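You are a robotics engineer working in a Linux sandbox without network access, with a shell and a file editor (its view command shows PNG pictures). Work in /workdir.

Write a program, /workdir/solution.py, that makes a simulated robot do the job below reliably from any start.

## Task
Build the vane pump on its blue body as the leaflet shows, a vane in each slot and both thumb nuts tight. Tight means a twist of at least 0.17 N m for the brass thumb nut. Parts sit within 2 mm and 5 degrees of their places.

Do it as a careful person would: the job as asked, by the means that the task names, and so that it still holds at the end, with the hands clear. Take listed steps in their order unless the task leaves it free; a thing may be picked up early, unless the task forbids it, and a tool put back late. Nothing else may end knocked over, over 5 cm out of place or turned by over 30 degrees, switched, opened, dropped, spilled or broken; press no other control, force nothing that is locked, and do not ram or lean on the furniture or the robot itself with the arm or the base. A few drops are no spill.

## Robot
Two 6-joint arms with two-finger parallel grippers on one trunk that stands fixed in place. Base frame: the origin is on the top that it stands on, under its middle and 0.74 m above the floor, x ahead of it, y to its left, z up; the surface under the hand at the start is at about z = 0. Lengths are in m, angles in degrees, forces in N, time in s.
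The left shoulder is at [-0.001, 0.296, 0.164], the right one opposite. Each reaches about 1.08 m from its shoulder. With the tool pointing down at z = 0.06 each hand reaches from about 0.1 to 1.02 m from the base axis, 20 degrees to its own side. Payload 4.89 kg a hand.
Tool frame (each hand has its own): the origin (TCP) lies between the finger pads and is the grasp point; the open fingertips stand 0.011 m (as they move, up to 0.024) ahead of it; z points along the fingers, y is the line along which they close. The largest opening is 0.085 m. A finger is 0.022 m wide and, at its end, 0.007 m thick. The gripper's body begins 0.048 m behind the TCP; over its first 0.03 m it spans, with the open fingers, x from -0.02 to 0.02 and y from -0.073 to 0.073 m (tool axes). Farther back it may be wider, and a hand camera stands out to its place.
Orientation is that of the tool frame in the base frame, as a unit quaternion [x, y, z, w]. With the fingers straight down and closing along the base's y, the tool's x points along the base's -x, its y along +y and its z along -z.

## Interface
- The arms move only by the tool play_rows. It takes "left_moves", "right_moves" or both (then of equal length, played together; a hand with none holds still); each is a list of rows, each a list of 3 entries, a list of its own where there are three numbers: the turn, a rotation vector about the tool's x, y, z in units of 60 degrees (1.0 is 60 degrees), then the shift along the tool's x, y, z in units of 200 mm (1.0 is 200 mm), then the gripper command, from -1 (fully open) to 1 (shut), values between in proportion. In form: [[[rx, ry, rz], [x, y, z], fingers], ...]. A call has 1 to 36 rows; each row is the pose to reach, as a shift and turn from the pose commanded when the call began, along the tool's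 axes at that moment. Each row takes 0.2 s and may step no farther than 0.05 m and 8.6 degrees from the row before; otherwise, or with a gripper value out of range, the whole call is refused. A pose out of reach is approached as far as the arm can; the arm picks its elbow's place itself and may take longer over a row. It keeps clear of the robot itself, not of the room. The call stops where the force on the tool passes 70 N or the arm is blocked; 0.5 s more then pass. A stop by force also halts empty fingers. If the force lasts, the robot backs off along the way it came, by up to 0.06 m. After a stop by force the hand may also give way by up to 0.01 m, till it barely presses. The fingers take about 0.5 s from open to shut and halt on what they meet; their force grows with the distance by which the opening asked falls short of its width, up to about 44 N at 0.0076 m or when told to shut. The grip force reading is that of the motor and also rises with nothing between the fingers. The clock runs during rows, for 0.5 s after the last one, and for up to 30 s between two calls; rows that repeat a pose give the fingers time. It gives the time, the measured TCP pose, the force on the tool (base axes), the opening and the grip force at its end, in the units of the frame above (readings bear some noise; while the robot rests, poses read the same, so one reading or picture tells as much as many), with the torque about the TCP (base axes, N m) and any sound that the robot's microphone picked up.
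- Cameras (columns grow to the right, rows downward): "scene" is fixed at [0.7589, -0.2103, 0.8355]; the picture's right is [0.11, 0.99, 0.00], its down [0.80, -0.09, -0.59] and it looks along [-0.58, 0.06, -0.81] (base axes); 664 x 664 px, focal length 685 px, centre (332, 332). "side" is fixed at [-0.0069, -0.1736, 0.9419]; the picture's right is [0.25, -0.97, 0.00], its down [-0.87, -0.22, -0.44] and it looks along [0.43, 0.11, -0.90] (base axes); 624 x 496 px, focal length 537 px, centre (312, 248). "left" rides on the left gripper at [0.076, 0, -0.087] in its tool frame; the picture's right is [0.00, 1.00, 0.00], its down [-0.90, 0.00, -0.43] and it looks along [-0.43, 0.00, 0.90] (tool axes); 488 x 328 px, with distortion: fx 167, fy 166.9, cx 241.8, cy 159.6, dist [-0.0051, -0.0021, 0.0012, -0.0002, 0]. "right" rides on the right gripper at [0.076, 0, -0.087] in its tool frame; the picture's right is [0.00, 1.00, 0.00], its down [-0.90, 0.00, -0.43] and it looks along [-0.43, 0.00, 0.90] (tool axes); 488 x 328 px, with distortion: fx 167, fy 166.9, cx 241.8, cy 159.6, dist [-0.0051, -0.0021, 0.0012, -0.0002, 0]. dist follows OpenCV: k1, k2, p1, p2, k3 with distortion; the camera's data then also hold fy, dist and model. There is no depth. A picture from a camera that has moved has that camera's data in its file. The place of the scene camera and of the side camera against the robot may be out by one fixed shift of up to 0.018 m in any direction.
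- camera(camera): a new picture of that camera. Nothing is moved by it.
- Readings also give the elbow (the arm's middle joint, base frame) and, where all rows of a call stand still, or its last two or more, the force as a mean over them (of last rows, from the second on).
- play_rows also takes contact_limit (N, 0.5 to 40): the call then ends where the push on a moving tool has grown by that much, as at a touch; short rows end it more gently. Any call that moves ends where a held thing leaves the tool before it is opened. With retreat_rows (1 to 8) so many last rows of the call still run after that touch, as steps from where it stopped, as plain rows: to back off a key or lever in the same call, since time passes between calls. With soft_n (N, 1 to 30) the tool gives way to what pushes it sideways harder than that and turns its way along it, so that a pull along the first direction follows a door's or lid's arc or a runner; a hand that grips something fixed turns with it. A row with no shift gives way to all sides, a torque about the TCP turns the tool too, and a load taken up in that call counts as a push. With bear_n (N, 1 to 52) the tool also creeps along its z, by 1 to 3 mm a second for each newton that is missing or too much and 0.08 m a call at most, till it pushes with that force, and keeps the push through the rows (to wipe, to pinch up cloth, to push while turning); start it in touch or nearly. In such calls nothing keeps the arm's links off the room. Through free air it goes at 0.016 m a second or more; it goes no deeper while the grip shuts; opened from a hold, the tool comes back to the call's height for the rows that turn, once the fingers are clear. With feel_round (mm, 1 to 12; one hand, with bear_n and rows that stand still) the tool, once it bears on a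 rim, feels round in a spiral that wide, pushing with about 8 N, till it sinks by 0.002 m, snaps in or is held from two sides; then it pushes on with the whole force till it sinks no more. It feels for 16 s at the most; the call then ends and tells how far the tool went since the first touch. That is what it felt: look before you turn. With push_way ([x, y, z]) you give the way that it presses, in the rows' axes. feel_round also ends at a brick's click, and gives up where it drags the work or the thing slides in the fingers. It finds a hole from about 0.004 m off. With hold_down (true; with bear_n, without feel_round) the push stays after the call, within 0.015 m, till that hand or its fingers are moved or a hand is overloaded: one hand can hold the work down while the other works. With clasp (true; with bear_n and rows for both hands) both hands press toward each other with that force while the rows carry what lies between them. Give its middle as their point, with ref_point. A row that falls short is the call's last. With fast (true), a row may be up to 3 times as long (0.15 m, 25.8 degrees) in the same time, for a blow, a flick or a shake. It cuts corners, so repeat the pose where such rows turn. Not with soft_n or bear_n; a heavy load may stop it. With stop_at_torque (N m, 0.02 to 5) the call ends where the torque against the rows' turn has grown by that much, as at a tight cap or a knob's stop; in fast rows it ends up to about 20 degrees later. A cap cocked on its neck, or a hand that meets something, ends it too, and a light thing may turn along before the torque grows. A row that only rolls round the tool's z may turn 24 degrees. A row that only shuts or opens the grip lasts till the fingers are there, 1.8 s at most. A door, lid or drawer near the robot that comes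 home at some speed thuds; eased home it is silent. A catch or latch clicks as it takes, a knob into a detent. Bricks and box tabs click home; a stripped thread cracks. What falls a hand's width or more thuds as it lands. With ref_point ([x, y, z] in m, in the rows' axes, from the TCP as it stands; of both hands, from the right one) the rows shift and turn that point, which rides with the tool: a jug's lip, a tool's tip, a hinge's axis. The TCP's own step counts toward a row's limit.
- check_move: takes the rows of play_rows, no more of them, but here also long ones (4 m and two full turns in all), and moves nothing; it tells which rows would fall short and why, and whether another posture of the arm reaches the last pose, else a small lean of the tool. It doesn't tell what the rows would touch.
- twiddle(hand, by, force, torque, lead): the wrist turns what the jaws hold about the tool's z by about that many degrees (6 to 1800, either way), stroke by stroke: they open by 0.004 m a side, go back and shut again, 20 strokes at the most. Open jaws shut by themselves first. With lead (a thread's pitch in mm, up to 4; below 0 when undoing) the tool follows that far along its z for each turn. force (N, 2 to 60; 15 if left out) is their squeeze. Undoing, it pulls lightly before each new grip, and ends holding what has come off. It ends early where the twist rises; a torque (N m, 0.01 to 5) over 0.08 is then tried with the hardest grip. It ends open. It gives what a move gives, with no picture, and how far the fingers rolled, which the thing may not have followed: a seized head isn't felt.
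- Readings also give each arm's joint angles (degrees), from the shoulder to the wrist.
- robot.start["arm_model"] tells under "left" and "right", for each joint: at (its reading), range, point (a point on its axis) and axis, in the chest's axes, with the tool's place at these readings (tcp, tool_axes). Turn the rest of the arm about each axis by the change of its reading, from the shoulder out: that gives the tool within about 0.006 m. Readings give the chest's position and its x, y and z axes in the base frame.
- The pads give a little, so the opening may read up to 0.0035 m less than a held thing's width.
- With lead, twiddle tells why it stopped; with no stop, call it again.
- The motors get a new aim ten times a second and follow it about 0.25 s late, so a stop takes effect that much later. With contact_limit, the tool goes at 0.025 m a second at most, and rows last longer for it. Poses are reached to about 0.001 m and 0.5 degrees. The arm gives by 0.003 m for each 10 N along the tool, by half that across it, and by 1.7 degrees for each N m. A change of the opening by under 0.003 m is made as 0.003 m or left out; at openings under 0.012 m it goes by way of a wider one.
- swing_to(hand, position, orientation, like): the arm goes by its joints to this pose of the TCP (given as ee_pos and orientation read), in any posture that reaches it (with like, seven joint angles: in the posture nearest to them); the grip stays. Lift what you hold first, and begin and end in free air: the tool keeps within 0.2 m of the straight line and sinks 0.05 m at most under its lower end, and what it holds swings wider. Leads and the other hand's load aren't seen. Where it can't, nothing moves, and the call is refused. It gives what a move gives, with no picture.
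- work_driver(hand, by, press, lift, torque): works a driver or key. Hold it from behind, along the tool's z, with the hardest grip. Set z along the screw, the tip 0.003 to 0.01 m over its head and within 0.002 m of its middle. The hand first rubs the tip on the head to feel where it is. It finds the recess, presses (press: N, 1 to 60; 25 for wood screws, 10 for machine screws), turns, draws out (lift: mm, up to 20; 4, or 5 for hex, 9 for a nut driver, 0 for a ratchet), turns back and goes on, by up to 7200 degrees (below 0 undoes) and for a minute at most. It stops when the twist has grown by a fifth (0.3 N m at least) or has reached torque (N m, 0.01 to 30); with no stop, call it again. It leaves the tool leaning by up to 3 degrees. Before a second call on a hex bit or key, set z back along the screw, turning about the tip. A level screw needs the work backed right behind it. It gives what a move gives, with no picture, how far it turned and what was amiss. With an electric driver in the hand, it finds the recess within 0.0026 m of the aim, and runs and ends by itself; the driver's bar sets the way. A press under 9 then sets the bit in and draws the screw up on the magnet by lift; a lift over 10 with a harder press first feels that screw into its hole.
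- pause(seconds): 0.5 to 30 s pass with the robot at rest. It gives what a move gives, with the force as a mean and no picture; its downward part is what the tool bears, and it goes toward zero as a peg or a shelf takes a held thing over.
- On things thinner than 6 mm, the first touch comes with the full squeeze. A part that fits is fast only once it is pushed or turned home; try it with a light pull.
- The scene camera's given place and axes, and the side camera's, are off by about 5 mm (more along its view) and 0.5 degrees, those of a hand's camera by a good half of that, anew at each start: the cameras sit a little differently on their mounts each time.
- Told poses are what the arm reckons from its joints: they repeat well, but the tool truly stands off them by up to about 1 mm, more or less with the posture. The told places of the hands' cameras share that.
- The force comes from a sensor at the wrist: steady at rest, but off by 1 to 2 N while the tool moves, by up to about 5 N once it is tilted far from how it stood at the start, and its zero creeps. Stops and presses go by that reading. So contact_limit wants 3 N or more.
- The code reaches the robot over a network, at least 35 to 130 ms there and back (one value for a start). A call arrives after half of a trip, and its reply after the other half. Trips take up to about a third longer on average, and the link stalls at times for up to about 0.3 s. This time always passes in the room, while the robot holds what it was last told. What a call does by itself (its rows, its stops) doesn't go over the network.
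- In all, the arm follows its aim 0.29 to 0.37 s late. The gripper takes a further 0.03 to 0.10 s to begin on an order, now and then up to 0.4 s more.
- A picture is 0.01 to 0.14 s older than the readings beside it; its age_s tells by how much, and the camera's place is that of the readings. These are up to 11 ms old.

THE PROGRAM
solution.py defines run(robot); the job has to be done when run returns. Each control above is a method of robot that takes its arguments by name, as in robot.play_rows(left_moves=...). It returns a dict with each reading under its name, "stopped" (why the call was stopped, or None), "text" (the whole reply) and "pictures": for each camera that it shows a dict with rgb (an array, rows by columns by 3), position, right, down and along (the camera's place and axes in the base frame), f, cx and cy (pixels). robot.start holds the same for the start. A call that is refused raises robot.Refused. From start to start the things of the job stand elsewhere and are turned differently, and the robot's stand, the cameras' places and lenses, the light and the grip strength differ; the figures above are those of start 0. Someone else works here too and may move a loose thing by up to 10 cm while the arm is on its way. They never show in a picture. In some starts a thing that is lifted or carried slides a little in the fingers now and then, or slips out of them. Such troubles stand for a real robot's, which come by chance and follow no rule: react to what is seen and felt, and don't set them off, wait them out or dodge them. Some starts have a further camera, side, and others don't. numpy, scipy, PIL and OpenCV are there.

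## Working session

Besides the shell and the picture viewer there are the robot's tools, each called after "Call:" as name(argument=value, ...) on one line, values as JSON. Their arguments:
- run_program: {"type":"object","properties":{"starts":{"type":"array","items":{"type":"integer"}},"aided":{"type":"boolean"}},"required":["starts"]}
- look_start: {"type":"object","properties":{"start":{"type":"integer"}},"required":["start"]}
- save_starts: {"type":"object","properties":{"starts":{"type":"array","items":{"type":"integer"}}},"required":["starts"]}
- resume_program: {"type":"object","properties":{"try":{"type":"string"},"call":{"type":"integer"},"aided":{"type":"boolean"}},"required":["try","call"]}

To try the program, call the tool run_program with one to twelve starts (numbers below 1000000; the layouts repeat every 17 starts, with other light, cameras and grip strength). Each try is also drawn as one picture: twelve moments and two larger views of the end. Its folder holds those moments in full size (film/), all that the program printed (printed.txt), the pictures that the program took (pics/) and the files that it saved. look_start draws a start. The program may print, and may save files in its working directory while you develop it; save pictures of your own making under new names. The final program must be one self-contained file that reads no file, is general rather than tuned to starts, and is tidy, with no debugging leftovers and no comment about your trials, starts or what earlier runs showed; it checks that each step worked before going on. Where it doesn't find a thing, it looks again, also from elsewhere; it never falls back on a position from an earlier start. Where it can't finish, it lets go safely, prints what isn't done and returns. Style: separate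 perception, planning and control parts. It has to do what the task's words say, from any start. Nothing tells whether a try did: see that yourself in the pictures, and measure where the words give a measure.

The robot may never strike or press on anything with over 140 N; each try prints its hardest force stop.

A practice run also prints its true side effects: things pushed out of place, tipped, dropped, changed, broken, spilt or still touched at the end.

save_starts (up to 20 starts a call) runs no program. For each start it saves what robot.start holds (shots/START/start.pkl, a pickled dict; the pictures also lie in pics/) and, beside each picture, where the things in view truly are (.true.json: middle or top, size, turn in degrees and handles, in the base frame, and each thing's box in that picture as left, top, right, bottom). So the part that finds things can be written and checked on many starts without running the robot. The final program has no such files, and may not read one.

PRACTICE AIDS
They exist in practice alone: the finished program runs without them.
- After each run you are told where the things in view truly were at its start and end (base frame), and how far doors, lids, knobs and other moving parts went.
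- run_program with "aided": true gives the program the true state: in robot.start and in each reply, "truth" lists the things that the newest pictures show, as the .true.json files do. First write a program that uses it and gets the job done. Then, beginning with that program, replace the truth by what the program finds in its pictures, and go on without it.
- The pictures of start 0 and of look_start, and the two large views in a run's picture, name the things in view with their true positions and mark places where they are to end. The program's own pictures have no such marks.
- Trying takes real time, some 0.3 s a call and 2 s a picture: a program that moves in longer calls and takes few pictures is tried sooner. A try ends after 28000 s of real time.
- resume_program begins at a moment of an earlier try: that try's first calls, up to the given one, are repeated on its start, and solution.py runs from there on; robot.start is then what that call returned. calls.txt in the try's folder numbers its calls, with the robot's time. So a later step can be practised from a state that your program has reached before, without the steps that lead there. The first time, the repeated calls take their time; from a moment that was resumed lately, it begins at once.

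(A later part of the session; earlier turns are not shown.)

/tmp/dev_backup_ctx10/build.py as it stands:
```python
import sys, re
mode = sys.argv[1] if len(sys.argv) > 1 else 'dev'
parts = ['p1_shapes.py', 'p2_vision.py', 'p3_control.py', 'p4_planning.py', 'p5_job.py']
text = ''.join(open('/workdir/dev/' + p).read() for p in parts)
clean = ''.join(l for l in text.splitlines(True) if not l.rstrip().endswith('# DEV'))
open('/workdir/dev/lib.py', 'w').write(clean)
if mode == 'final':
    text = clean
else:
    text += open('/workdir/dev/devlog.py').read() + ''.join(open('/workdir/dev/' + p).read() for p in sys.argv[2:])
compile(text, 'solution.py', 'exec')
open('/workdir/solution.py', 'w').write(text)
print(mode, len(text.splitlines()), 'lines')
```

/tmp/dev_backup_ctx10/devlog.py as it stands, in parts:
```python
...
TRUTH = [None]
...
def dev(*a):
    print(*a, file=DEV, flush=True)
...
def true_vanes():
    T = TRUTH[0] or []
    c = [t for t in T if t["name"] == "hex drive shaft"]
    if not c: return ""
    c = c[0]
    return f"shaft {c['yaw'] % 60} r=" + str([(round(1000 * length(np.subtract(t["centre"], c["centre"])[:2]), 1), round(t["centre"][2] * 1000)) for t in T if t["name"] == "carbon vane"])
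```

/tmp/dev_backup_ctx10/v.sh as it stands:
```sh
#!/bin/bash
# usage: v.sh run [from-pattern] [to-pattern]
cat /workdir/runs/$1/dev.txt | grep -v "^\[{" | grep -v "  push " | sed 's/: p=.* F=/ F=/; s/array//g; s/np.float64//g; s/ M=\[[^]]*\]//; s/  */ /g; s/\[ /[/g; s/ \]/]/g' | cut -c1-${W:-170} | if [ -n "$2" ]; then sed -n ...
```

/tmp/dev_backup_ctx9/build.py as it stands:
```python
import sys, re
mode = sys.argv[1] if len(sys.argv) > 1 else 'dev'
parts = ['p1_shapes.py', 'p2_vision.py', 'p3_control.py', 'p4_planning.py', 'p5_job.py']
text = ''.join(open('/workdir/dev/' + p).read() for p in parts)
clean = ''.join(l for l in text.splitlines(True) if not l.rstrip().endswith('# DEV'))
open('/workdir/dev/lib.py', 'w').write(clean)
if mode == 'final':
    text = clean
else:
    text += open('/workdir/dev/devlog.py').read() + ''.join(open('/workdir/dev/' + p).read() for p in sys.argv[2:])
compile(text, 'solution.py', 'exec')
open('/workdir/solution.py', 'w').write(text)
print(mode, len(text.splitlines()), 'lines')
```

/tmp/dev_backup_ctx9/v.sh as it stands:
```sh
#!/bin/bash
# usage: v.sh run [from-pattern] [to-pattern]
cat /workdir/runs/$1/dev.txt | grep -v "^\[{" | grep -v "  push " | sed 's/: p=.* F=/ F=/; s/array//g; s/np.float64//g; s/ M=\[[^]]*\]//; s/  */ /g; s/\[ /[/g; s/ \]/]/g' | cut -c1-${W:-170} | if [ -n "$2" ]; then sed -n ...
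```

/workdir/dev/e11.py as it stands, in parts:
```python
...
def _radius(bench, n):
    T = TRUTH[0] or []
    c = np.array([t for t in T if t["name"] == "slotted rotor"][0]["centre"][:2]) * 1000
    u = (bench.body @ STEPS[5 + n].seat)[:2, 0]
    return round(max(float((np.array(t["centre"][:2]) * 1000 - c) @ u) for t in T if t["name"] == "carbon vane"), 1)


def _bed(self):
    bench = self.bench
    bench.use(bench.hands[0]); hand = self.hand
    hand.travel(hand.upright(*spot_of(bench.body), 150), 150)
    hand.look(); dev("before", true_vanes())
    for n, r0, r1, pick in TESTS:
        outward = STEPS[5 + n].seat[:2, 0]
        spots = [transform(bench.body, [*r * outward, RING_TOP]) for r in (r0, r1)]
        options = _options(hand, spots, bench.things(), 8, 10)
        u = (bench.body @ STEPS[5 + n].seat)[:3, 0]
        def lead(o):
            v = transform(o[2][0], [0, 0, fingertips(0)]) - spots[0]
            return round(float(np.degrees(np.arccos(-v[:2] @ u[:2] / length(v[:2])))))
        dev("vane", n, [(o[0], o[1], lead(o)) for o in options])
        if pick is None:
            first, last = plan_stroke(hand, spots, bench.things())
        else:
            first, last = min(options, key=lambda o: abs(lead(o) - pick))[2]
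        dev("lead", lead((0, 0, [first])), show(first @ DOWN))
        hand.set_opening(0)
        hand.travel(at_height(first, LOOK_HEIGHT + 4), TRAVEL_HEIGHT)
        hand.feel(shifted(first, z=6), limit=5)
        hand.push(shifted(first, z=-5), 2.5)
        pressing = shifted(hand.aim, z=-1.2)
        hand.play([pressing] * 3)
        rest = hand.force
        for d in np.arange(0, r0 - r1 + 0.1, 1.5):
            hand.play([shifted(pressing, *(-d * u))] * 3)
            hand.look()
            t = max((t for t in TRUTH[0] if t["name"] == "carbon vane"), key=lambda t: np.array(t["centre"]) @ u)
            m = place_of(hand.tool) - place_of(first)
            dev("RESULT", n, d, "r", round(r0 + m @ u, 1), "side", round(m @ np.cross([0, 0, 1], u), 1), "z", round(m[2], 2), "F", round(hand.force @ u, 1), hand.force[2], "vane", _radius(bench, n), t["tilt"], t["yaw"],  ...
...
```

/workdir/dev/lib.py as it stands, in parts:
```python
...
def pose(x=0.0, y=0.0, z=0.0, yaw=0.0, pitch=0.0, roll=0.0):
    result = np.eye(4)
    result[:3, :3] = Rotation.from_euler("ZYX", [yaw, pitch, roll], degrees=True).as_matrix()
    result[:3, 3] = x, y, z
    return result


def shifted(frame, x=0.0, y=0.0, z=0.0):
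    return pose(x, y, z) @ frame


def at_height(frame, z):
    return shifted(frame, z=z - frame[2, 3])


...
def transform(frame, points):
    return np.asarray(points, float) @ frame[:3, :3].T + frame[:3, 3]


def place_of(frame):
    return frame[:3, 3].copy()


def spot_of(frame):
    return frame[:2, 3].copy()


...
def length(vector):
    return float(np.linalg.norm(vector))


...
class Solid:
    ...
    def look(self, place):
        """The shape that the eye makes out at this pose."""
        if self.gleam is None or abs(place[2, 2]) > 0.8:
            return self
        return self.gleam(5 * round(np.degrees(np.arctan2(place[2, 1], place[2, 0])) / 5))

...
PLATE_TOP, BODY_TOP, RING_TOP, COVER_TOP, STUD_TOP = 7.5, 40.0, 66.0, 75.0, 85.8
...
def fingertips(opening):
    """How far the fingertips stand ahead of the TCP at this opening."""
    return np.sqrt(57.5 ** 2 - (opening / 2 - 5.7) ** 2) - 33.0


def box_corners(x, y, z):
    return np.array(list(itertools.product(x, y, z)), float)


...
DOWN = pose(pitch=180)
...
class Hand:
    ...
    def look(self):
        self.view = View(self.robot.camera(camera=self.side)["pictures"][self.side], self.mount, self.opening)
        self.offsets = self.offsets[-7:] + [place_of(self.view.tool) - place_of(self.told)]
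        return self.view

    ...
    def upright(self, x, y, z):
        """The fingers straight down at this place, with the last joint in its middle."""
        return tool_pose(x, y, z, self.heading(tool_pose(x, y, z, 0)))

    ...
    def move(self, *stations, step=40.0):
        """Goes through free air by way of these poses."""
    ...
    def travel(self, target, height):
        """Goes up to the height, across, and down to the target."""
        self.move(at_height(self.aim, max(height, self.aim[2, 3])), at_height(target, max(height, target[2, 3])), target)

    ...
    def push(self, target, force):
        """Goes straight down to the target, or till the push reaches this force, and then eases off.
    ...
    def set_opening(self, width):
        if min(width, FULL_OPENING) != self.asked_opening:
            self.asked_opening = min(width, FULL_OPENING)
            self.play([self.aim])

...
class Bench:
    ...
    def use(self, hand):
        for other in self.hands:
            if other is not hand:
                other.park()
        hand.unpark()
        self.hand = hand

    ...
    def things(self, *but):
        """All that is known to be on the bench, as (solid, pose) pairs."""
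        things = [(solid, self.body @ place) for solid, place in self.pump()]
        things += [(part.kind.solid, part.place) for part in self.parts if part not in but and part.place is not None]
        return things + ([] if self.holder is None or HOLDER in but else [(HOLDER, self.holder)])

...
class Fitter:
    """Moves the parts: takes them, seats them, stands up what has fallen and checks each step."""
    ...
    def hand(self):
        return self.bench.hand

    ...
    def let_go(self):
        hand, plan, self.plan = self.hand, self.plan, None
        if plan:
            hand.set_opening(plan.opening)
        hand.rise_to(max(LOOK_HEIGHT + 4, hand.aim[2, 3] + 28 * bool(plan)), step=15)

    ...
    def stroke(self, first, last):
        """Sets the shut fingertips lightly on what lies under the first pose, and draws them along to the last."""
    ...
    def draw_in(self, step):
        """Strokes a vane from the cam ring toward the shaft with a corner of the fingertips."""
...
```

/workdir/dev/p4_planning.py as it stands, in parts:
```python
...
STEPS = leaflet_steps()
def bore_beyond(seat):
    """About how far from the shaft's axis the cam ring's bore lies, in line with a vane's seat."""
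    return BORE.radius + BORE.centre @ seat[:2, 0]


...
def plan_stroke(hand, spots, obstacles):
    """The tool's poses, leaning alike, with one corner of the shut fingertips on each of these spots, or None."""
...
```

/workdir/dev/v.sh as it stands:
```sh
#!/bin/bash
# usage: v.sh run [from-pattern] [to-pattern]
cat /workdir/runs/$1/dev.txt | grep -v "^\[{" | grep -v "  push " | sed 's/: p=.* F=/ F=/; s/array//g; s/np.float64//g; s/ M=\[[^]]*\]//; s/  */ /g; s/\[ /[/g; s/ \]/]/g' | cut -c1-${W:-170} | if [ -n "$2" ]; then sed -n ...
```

```bash
cd /workdir/dev && R=$(ls /workdir/runs | tail -1); echo $R; W=330 ./v.sh $R | grep "RESULT\|^vane\|before\|^lead\|^after" | sed 's/, 53)/)/g'
```

```text
045_start60
before shaft 30.0 r=[(23.0), (20.6), (20.6), (20.0), (22.0), (19.7)]
vane 3 [((45, -8, -10), 3.3, 102), ((60, -8, -10), 4.0, 117), ((75, -8, -10), 4.0, 132), ((90, -8, -10), 3.3, 147), ((225, 8, 10), 3.3, 102), ((240, 8, 10), 4.0, 117), ((255, 8, 10), 4.0, 132), ((270, 8, 10), 3.3, 147)]
lead 132 [243.7 41.99 92.35] [-105. 8. 10.]
RESULT 3 0.0 r 29.7 side -0.1 z -1.88 F 0.8 5.3 vane 23.0 0 -89.0 [0.04, 0.066]
RESULT 3 1.5 r 29.1 side -0.0 z -1.94 F 1.8 6.1 vane 23.0 0 -89.0 [0.04, 0.066]
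RESULT 3 3.0 r 27.1 side 0.2 z -2.0 F 2.0 5.3 vane 23.0 0 -89.0 [0.04, 0.066]
RESULT 3 4.5 r 26.2 side -0.3 z -2.11 F 2.5 6.1 vane 24.0 0 -89.0 [0.04, 0.066]
RESULT 3 6.0 r 24.9 side -0.0 z -2.02 F 4.1 7.3 vane 24.0 0 -89.0 [0.04, 0.066]
RESULT 3 7.5 r 23.0 side 0.5 z -2.05 F 3.8 8.3 vane 24.0 1 -89.0 [0.04, 0.066]
after shaft 30.0 r=[(23.0), (20.6), (20.6), (20.0), (22.0), (19.7)]
vane 3 [((45, -8, -10), 2.6, 102), ((60, -8, -10), 4.0, 117), ((75, -8, -10), 3.7, 132), ((90, -8, -10), 3.0, 147), ((225, 8, 10), 2.6, 102), ((240, 8, 10), 4.0, 117), ((255, 8, 10), 3.7, 132), ((270, 8, 10), 3.0, 147)]
lead 102 [246.32 36.97 92.35] [45. -8. -10.]
RESULT 3 0.0 r 28.0 side -0.3 z -1.92 F -0.6 2.8 vane 24.0 0 -89.0 [0.04, 0.066]
RESULT 3 1.5 r 27.2 side -0.1 z -1.96 F 2.8 6.5 vane 24.0 0 -89.0 [0.04, 0.066]
RESULT 3 3.0 r 25.1 side 0.1 z -1.68 F 2.2 6.0 vane 22.0 0 -89.0 [0.04, 0.066]
RESULT 3 4.5 r 24.5 side 0.4 z -1.77 F 4.9 9.4 vane 21.0 0 -89.0 [0.04, 0.066]
RESULT 3 6.0 r 22.9 side -0.0 z -1.73 F 6.6 11.3 vane 20.0 0 -90.0 [0.04, 0.066]
after shaft 30.0 r=[(19.0), (20.6), (20.6), (20.0), (22.0), (19.7)]
vane 3 [((45, -8, -10), 2.6, 102), ((60, -8, -10), 4.0, 117), ((75, -8, -10), 3.7, 132), ((90, -8, -10), 3.0, 147), ((225, 8, 10), 2.6, 102), ((240, 8, 10), 4.0, 117), ((255, 8, 10), 3.7, 132), ((270, 8, 10), 3.0, 147)]
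lead 102 [246.32 36.97 92.35] [45. -8. -10.]
RESULT 3 0.0 r 27.9 side 0.3 z -2.02 F 0.1 2.4 vane 20.0 0 -90.0 [0.04, 0.066]
RESULT 3 1.5 r 27.8 side 0.2 z -1.96 F 3.3 5.9 vane 20.0 0 -90.0 [0.04, 0.066]
RESULT 3 3.0 r 24.2 side -0.0 z -1.77 F 3.6 6.6 vane 20.0 0 -90.0 [0.04, 0.066]
RESULT 3 4.5 r 23.1 side 0.2 z -1.64 F 4.7 8.5 vane 20.0 0 -90.0 [0.04, 0.066]
RESULT 3 6.0 r 21.5 side 0.1 z -1.95 F 8.2 13.8 vane 20.0 0 -90.0 [0.04, 0.066]
after shaft 30.0 r=[(19.0), (20.6), (20.6), (20.0), (22.0), (19.7)]
vane 1 [((0, -8, -10), 1.7, 177), ((0, -8, 10), 4.2, 117), ((15, -8, -10), 1.8, 168), ((15, -8, 10), 3.3, 102), ((105, 8, -10), 1.8, 168), ((105, 8, 10), 1.7, 102), ((120, 8, 10), 2.9, 117), ((150, 8, -10), 3.3, 147), ((150, 8, 10), 3.3, 147), ((165, 8, -10), 4.0, 132), ((165, 8, 10), 2.4, 162), ((180, 8, -10), 4.2, 117), ((180,
lead 132 [270.8 -17.98 92.35] [-45. -8. -10.]
RESULT 1 0.0 r 33.1 side -0.2 z -1.46 F -0.3 3.2 vane 21.5 0 150.0 [0.04, 0.066]
RESULT 1 1.5 r 31.8 side -0.0 z -1.66 F 1.6 4.4 vane 21.5 0 150.0 [0.04, 0.066]
RESULT 1 3.0 r 30.3 side 0.1 z -1.86 F 1.6 4.3 vane 21.5 0 150.0 [0.04, 0.066]
RESULT 1 4.5 r 28.5 side -0.3 z -1.93 F 1.7 3.7 vane 19.7 0 149.0 [0.04, 0.066]
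RESULT 1 6.0 r 28.3 side -0.3 z -1.98 F 1.9 3.9 vane 19.2 0 149.0 [0.04, 0.066]
RESULT 1 7.5 r 27.2 side -0.3 z -2.22 F 5.0 2.7 vane 20.6 0 149.0 [0.04, 0.066]
RESULT 1 9.0 r 26.6 side -0.1 z -1.39 F 14.7 2.5 vane 20.6 0 149.0 [0.04, 0.066]
after shaft 30.0 r=[(20.0), (19.7), (19.7), (20.0), (20.6), (20.6)]
vane 1 [((0, -8, -10), 1.8, 177), ((0, -8, 10), 4.0, 117), ((15, -8, -10), 1.5, 168), ((15, -8, 10), 2.6, 102), ((105, 8, -10), 1.6, 168), ((120, 8, 10), 2.0, 117), ((150, 8, -10), 3.0, 147), ((150, 8, 10), 3.0, 147), ((165, 8, -10), 3.7, 132), ((165, 8, 10), 2.1, 162), ((180, 8, -10), 4.0, 117), ((180, 8, 10), 1.8, 177), ((195,
lead 102 [269.77 -3.92 92.35] [15. -8. 10.]
RESULT 1 0.0 r 28.2 side -0.4 z -1.73 F -0.3 3.0 vane 20.6 0 150.0 [0.04, 0.066]
RESULT 1 1.5 r 28.1 side -0.5 z -1.86 F 1.0 5.1 vane 20.6 0 150.0 [0.04, 0.066]
RESULT 1 3.0 r 24.9 side 0.2 z -1.54 F 2.8 5.6 vane 19.2 0 150.0 [0.04, 0.066]
RESULT 1 4.5 r 23.4 side 0.2 z -1.65 F 2.9 4.0 vane 19.2 0 150.0 [0.04, 0.066]
RESULT 1 6.0 r 23.0 side -0.2 z -1.7 F 4.3 8.8 vane 19.2 0 150.0 [0.04, 0.066]
after shaft 30.0 r=[(20.0), (19.7), (19.7), (20.0), (19.2), (20.6)]
```

```bash
cd /workdir/dev && python - <<'EOF'
s=open('e11.py').read()
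s=s[:s.index('def _bed(self):')]+'''def _bed(self):
    bench = self.bench
    bench.use(bench.hands[0]); hand = self.hand
    hand.travel(hand.upright(*spot_of(bench.body), 150), 150)
    hand.set_opening(0)
    top = transform(bench.body, [0, 0, 104])
    for yaw, pitch, roll in ((-105, 8, 10), (-105, -8, -10)):
        turn = pose(yaw=yaw, pitch=pitch, roll=roll) @ DOWN
        corners = box_corners((-11, 11), (-7, 7), (fingertips(0),))
        corner = corners[np.argmin(transform(turn, corners)[:, 2])]
        for axis in (0, 1):
            way = -np.sign(corner[axis]) * turn[:3, axis] * [1, 1, 0]
            way /= length(way)
            out = []
            for d in (0, -3, -5, -7, -9, -12, -16, 3, 4.5, 6, 7.5, 9):
                tool = shifted(turn, *(top + d * way - transform(turn, corner)))
                hand.move(at_height(hand.aim, tool[2, 3] + 6), shifted(tool, z=6), shifted(tool, z=2))
                hand.push(shifted(tool, z=-6), 3)
                m = place_of(hand.tool) - place_of(tool)
                out.append((round(d + m @ way, 1), round(m[2], 2)))
            dev("RESULT", (yaw, pitch, roll), corner, "axis", axis, sorted(out))
    self.let_go()
Fitter.bed_vanes = _bed
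'''
open('e11.py','w').write(s)
EOF
python build.py dev e10a.py e11.py
```

```text
dev 2353 lines
```

Call:
resume_program(try="044_start60", call=494, aided=true)

```text
start 60: the program ran to its end; ended at 1254 s after 369 calls; force stops 0; side effects: none; picture: runs/046_start60/film.png
truly, at the start (base frame, m): pump dowel middle [0.266, -0.173, 0.029], turned 179.0 degrees; pump dowel middle [0.265, -0.269, 0.029], turned 179.0 degrees; hex drive shaft middle [0.266, -0.221, 0.053], turned -91.0 degrees; slotted rotor middle [0.226, 0.138, 0.013], turned -118.0 degrees; carbon vane middle [0.18, -0.172, 0.018], turned -91.0 degrees; carbon vane middle [0.18, -0.22, 0.018], turned -91.0 degrees; carbon vane middle [0.179, -0.268, 0.018], turned -91.0 degrees; carbon vane middle [0.218, -0.173, 0.018], turned -91.0 degrees; carbon vane middle [0.218, -0.221, 0.018], turned -91.0 degrees; carbon vane middle [0.217, -0.269, 0.018], turned -91.0 degrees; black cam ring middle [0.1, 0.117, 0.013], turned -12.0 degrees; pump cover middle [0.111, 0.285, 0.013], turned -63.0 degrees; brass thumb nut middle [0.346, -0.047, 0.011], turned 158.0 degrees; brass thumb nut middle [0.16, -0.008, 0.011], turned -107.0 degrees; change gear leaflet middle [0.539, -0.635, 0.133], turned -90.0 degrees; vane pump leaflet middle [0.551, -0.046, 0.133], turned -98.0 degrees
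truly, at the end (base frame, m): pump dowel middle [0.283, 0.021, 0.05], turned 179.0 degrees; pump dowel middle [0.203, -0.021, 0.05], turned 179.0 degrees; hex drive shaft middle [0.24, 0.005, 0.056], turned -90.0 degrees; slotted rotor middle [0.24, 0.005, 0.053], turned -90.0 degrees; carbon vane middle [0.24, 0.028, 0.053], turned -90.0 degrees; carbon vane middle [0.222, 0.015, 0.053], turned 149.0 degrees; carbon vane middle [0.222, -0.005, 0.053], turned 30.0 degrees; carbon vane middle [0.24, -0.015, 0.053], turned -90.0 degrees; carbon vane middle [0.259, -0.006, 0.053], turned 148.0 degrees; carbon vane middle [0.257, 0.015, 0.053], turned -150.0 degrees; black cam ring middle [0.243, 0.005, 0.053], turned -90.0 degrees; pump cover middle [0.111, 0.285, 0.013], turned -63.0 degrees; brass thumb nut middle [0.346, -0.047, 0.011], turned 158.0 degrees; brass thumb nut middle [0.16, -0.008, 0.011], turned -107.0 degrees; vane holder middle [0.226, -0.221, 0.007], turned -91.0 degrees; vane pump leaflet middle [0.551, -0.046, 0.133], turned -98.0 degrees
fitted
```

```bash
cd /workdir/dev && R=$(ls /workdir/runs | tail -1); echo $R; W=330 ./v.sh $R | grep "RESULT" | sed 's/((/(/g; s/), (/ /g'
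```

```text
046_start60
RESULT (-105, 8, 10) [-11. -7. 24.21678076] axis 0 [(-16.2 -3.09) -11.8 -2.79) -8.9 -2.19) -7.4 -2.09) -5.0 -1.59) -2.8 -1.39) -0.1 -1.49) 2.5 -1.69) 4.7 -5.79) 6.0 -5.69) 7.4 -5.89) 8.7 -6.09))]
RESULT (-105, 8, 10) [-11. -7. 24.21678076] axis 1 [(-16.3 -7.09) -12.2 -2.49) -9.0 -1.99) -7.2 -1.69) -5.5 -1.69) -2.7 -1.69) 0.5 -1.49) 2.9 -1.79) 3.9 -5.69) 6.0 -5.69) 7.7 -7.49) 8.9 -7.59))]
RESULT (-105, -8, -10) [11. 7. 24.21678076] axis 0 [(-15.7 -3.49) -11.8 -2.79) -9.2 -2.39) -7.0 -1.99) -4.8 -1.69) -3.3 -1.49) -0.3 -1.49) 3.5 -1.79) 4.8 -1.59) 6.2 -5.59) 7.4 -5.49) 9.5 -5.39))]
RESULT (-105, -8, -10) [11. 7. 24.21678076] axis 1 [(-16.0 -4.29) -11.8 -2.39) -8.8 -1.69) -7.2 -1.49) -5.0 -1.49) -3.0 -1.69) -0.3 -1.69) 3.4 -3.79) 4.4 -5.69) 5.9 -6.89) 7.6 -6.89) 8.9 -5.69))]
```

```bash
cd /workdir/dev && sed -i 's/box_corners((-11, 11), (-7, 7), (fingertips(0),))/box_corners((-10.2, 10.2), (-5, 5), (fingertips(0),))/' p4_planning.py e11.py && python - <<'EOF'
s=open('e11.py').read()
s=s[:s.index('def _bed(self):')]+'''def _bed(self):
    bench = self.bench
    for hand in bench.hands:
        bench.use(hand)
        hand.travel(hand.upright(*spot_of(bench.body), 150), 150)
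        hand.look(); dev("before", hand.side, true_vanes())
        for rep in range(3):
            for n in range(4):
                outward = STEPS[5 + n].seat[:2, 0]
                bore = bore_beyond(STEPS[5 + n].seat)
                r0 = _radius(bench, n)
                if r0 < 22:
                    tools = plan_stroke(hand, [transform(bench.body, [*r * outward, RING_TOP]) for r in (19.5, 19.5 + bore - 26 - rep)], bench.things())
                    if tools:
                        self.stroke(*tools); hand.look(); r0 = _radius(bench, n); self.let_go()
                try:
                    self.draw_in(STEPS[5 + n])
                except Trouble as t:
                    dev("RESULT trouble", t)
                self.let_go(); hand.look()
                dev("RESULT", hand.side, n, r0, "->", _radius(bench, n), [t["yaw"] for t in TRUTH[0] if t["name"] == "slotted rotor"])
Fitter.bed_vanes = _bed
'''
open('e11.py','w').write(s)
EOF
python build.py dev e10a.py e11.py
```

```text
dev 2352 lines
```

Call:
resume_program(try="044_start60", call=494, aided=true)

```text
start 60: the program ran to its end; ended at 1741 s after 711 calls; force stops 0; side effects: none; picture: runs/047_start60/film.png
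truly, at the start (base frame, m): pump dowel middle [0.266, -0.173, 0.029], turned 179.0 degrees; pump dowel middle [0.265, -0.269, 0.029], turned 179.0 degrees; hex drive shaft middle [0.266, -0.221, 0.053], turned -91.0 degrees; slotted rotor middle [0.226, 0.138, 0.013], turned -118.0 degrees; carbon vane middle [0.18, -0.172, 0.018], turned -91.0 degrees; carbon vane middle [0.18, -0.22, 0.018], turned -91.0 degrees; carbon vane middle [0.179, -0.268, 0.018], turned -91.0 degrees; carbon vane middle [0.218, -0.173, 0.018], turned -91.0 degrees; carbon vane middle [0.218, -0.221, 0.018], turned -91.0 degrees; carbon vane middle [0.217, -0.269, 0.018], turned -91.0 degrees; black cam ring middle [0.1, 0.117, 0.013], turned -12.0 degrees; pump cover middle [0.111, 0.285, 0.013], turned -63.0 degrees; brass thumb nut middle [0.346, -0.047, 0.011], turned 158.0 degrees; brass thumb nut middle [0.16, -0.008, 0.011], turned -107.0 degrees; change gear leaflet middle [0.539, -0.635, 0.133], turned -90.0 degrees; vane pump leaflet middle [0.551, -0.046, 0.133], turned -98.0 degrees
truly, at the end (base frame, m): pump dowel middle [0.283, 0.021, 0.05], turned 179.0 degrees; pump dowel middle [0.203, -0.021, 0.05], turned 179.0 degrees; hex drive shaft middle [0.24, 0.004, 0.056], turned -91.0 degrees; slotted rotor middle [0.24, 0.004, 0.053], turned -91.0 degrees; carbon vane middle [0.24, 0.024, 0.053], turned -91.0 degrees; carbon vane middle [0.222, 0.015, 0.053], turned 149.0 degrees; carbon vane middle [0.222, -0.005, 0.053], turned 29.0 degrees; carbon vane middle [0.239, -0.015, 0.053], turned -91.0 degrees; carbon vane middle [0.256, -0.005, 0.053], turned 149.0 degrees; black cam ring middle [0.243, 0.005, 0.053], turned -90.0 degrees; pump cover middle [0.111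, 0.285, 0.013], turned -63.0 degrees; brass thumb nut middle [0.346, -0.047, 0.011], turned 158.0 degrees; brass thumb nut middle [0.16, -0.008, 0.011], turned -107.0 degrees; vane pump leaflet middle [0.551, -0.046, 0.133], turned -98.0 degrees; vane holder middle [0.226, -0.221, 0.007], turned -91.0 degrees
fitted
```

```bash
cd /workdir/dev && R=$(ls /workdir/runs | tail -1); echo $R; W=130 ./v.sh $R | grep "RESULT\|drawn" | sed 's/shaft.*//' | paste -sd' ' | sed 's/ drawn/\n/g'
```

```text
047_start60

 [-0.11 -1.03 -1.6]  RESULT left 0 22.0 -> 20.0 [-90.0] 
 [3.64 -2.72 -1.46]  RESULT left 1 22.5 -> 19.7 [-90.0] 
 [8.59 4.23 -1.52]  RESULT trouble the vane 3 doesn't slide into its slot RESULT left 2 24.2 -> 19.7 [-91.0] 
 [0.08 0.69 -1.79]  RESULT left 3 23.0 -> 20.0 [-90.0] 
 [0.27 -1.22 -1.99]  RESULT left 0 22.0 -> 20.0 [-90.0] 
 [0.16 -0.33 -1.51]  RESULT left 1 23.8 -> 19.7 [-90.0] 
 [3.86 2.22 -1.22]  RESULT left 2 23.7 -> 19.7 [-90.0] 
 [-0.36 5.98 -1.37]  RESULT left 3 22.0 -> 20.0 [-91.0] 
 [-0.37 -0.32 -1.76]  RESULT left 0 22.0 -> 19.0 [-91.0] 
 [0.63 -0.32 -1.58]  RESULT left 1 22.5 -> 19.7 [-90.0] 
 [3.6 1.76 -1.32]  RESULT left 2 22.0 -> 19.2 [-91.0] 
 [0.75 3.21 -1.35]  RESULT left 3 21.0 -> 20.0 [-92.0] 
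 [0.12 -0.28 -0.02]  RESULT right 0 10.1 -> 20.0 [-92.0] 
 [0.57 -0.45 -0.03]  RESULT right 1 23.8 -> 18.9 [-91.0] 
 [4.59 3.02 0.08]  RESULT right 2 22.8 -> 20.6 [-91.0] 
 [0.24 0.09 0.37]  RESULT right 3 19.0 -> 20.0 [-92.0] 
 [0.84 -1.7 0.35]  RESULT right 0 10.1 -> 20.0 [-92.0] 
 [-0.14 0.24 0.02]  RESULT right 1 23.8 -> 19.4 [-92.0] 
 [4.76 2.99 0.15]  RESULT right 2 22.8 -> 20.6 [-92.0] 
 [-0.17 0.02 0.17]  RESULT right 3 22.0 -> 20.0 [-92.0] 
 [0.54 -2.35 0.38]  RESULT right 0 10.1 -> 20.0 [-92.0] 
 [5.87 -3.53 0.09]  RESULT right 1 22.9 -> 19.4 [-91.0] 
 [4.88 2.71 0.33]  RESULT right 2 22.8 -> 19.7 [-91.0] 
 [-0.31 0.03 0.29]  RESULT right 3 21.0 -> 20.0 [-91.0]
```

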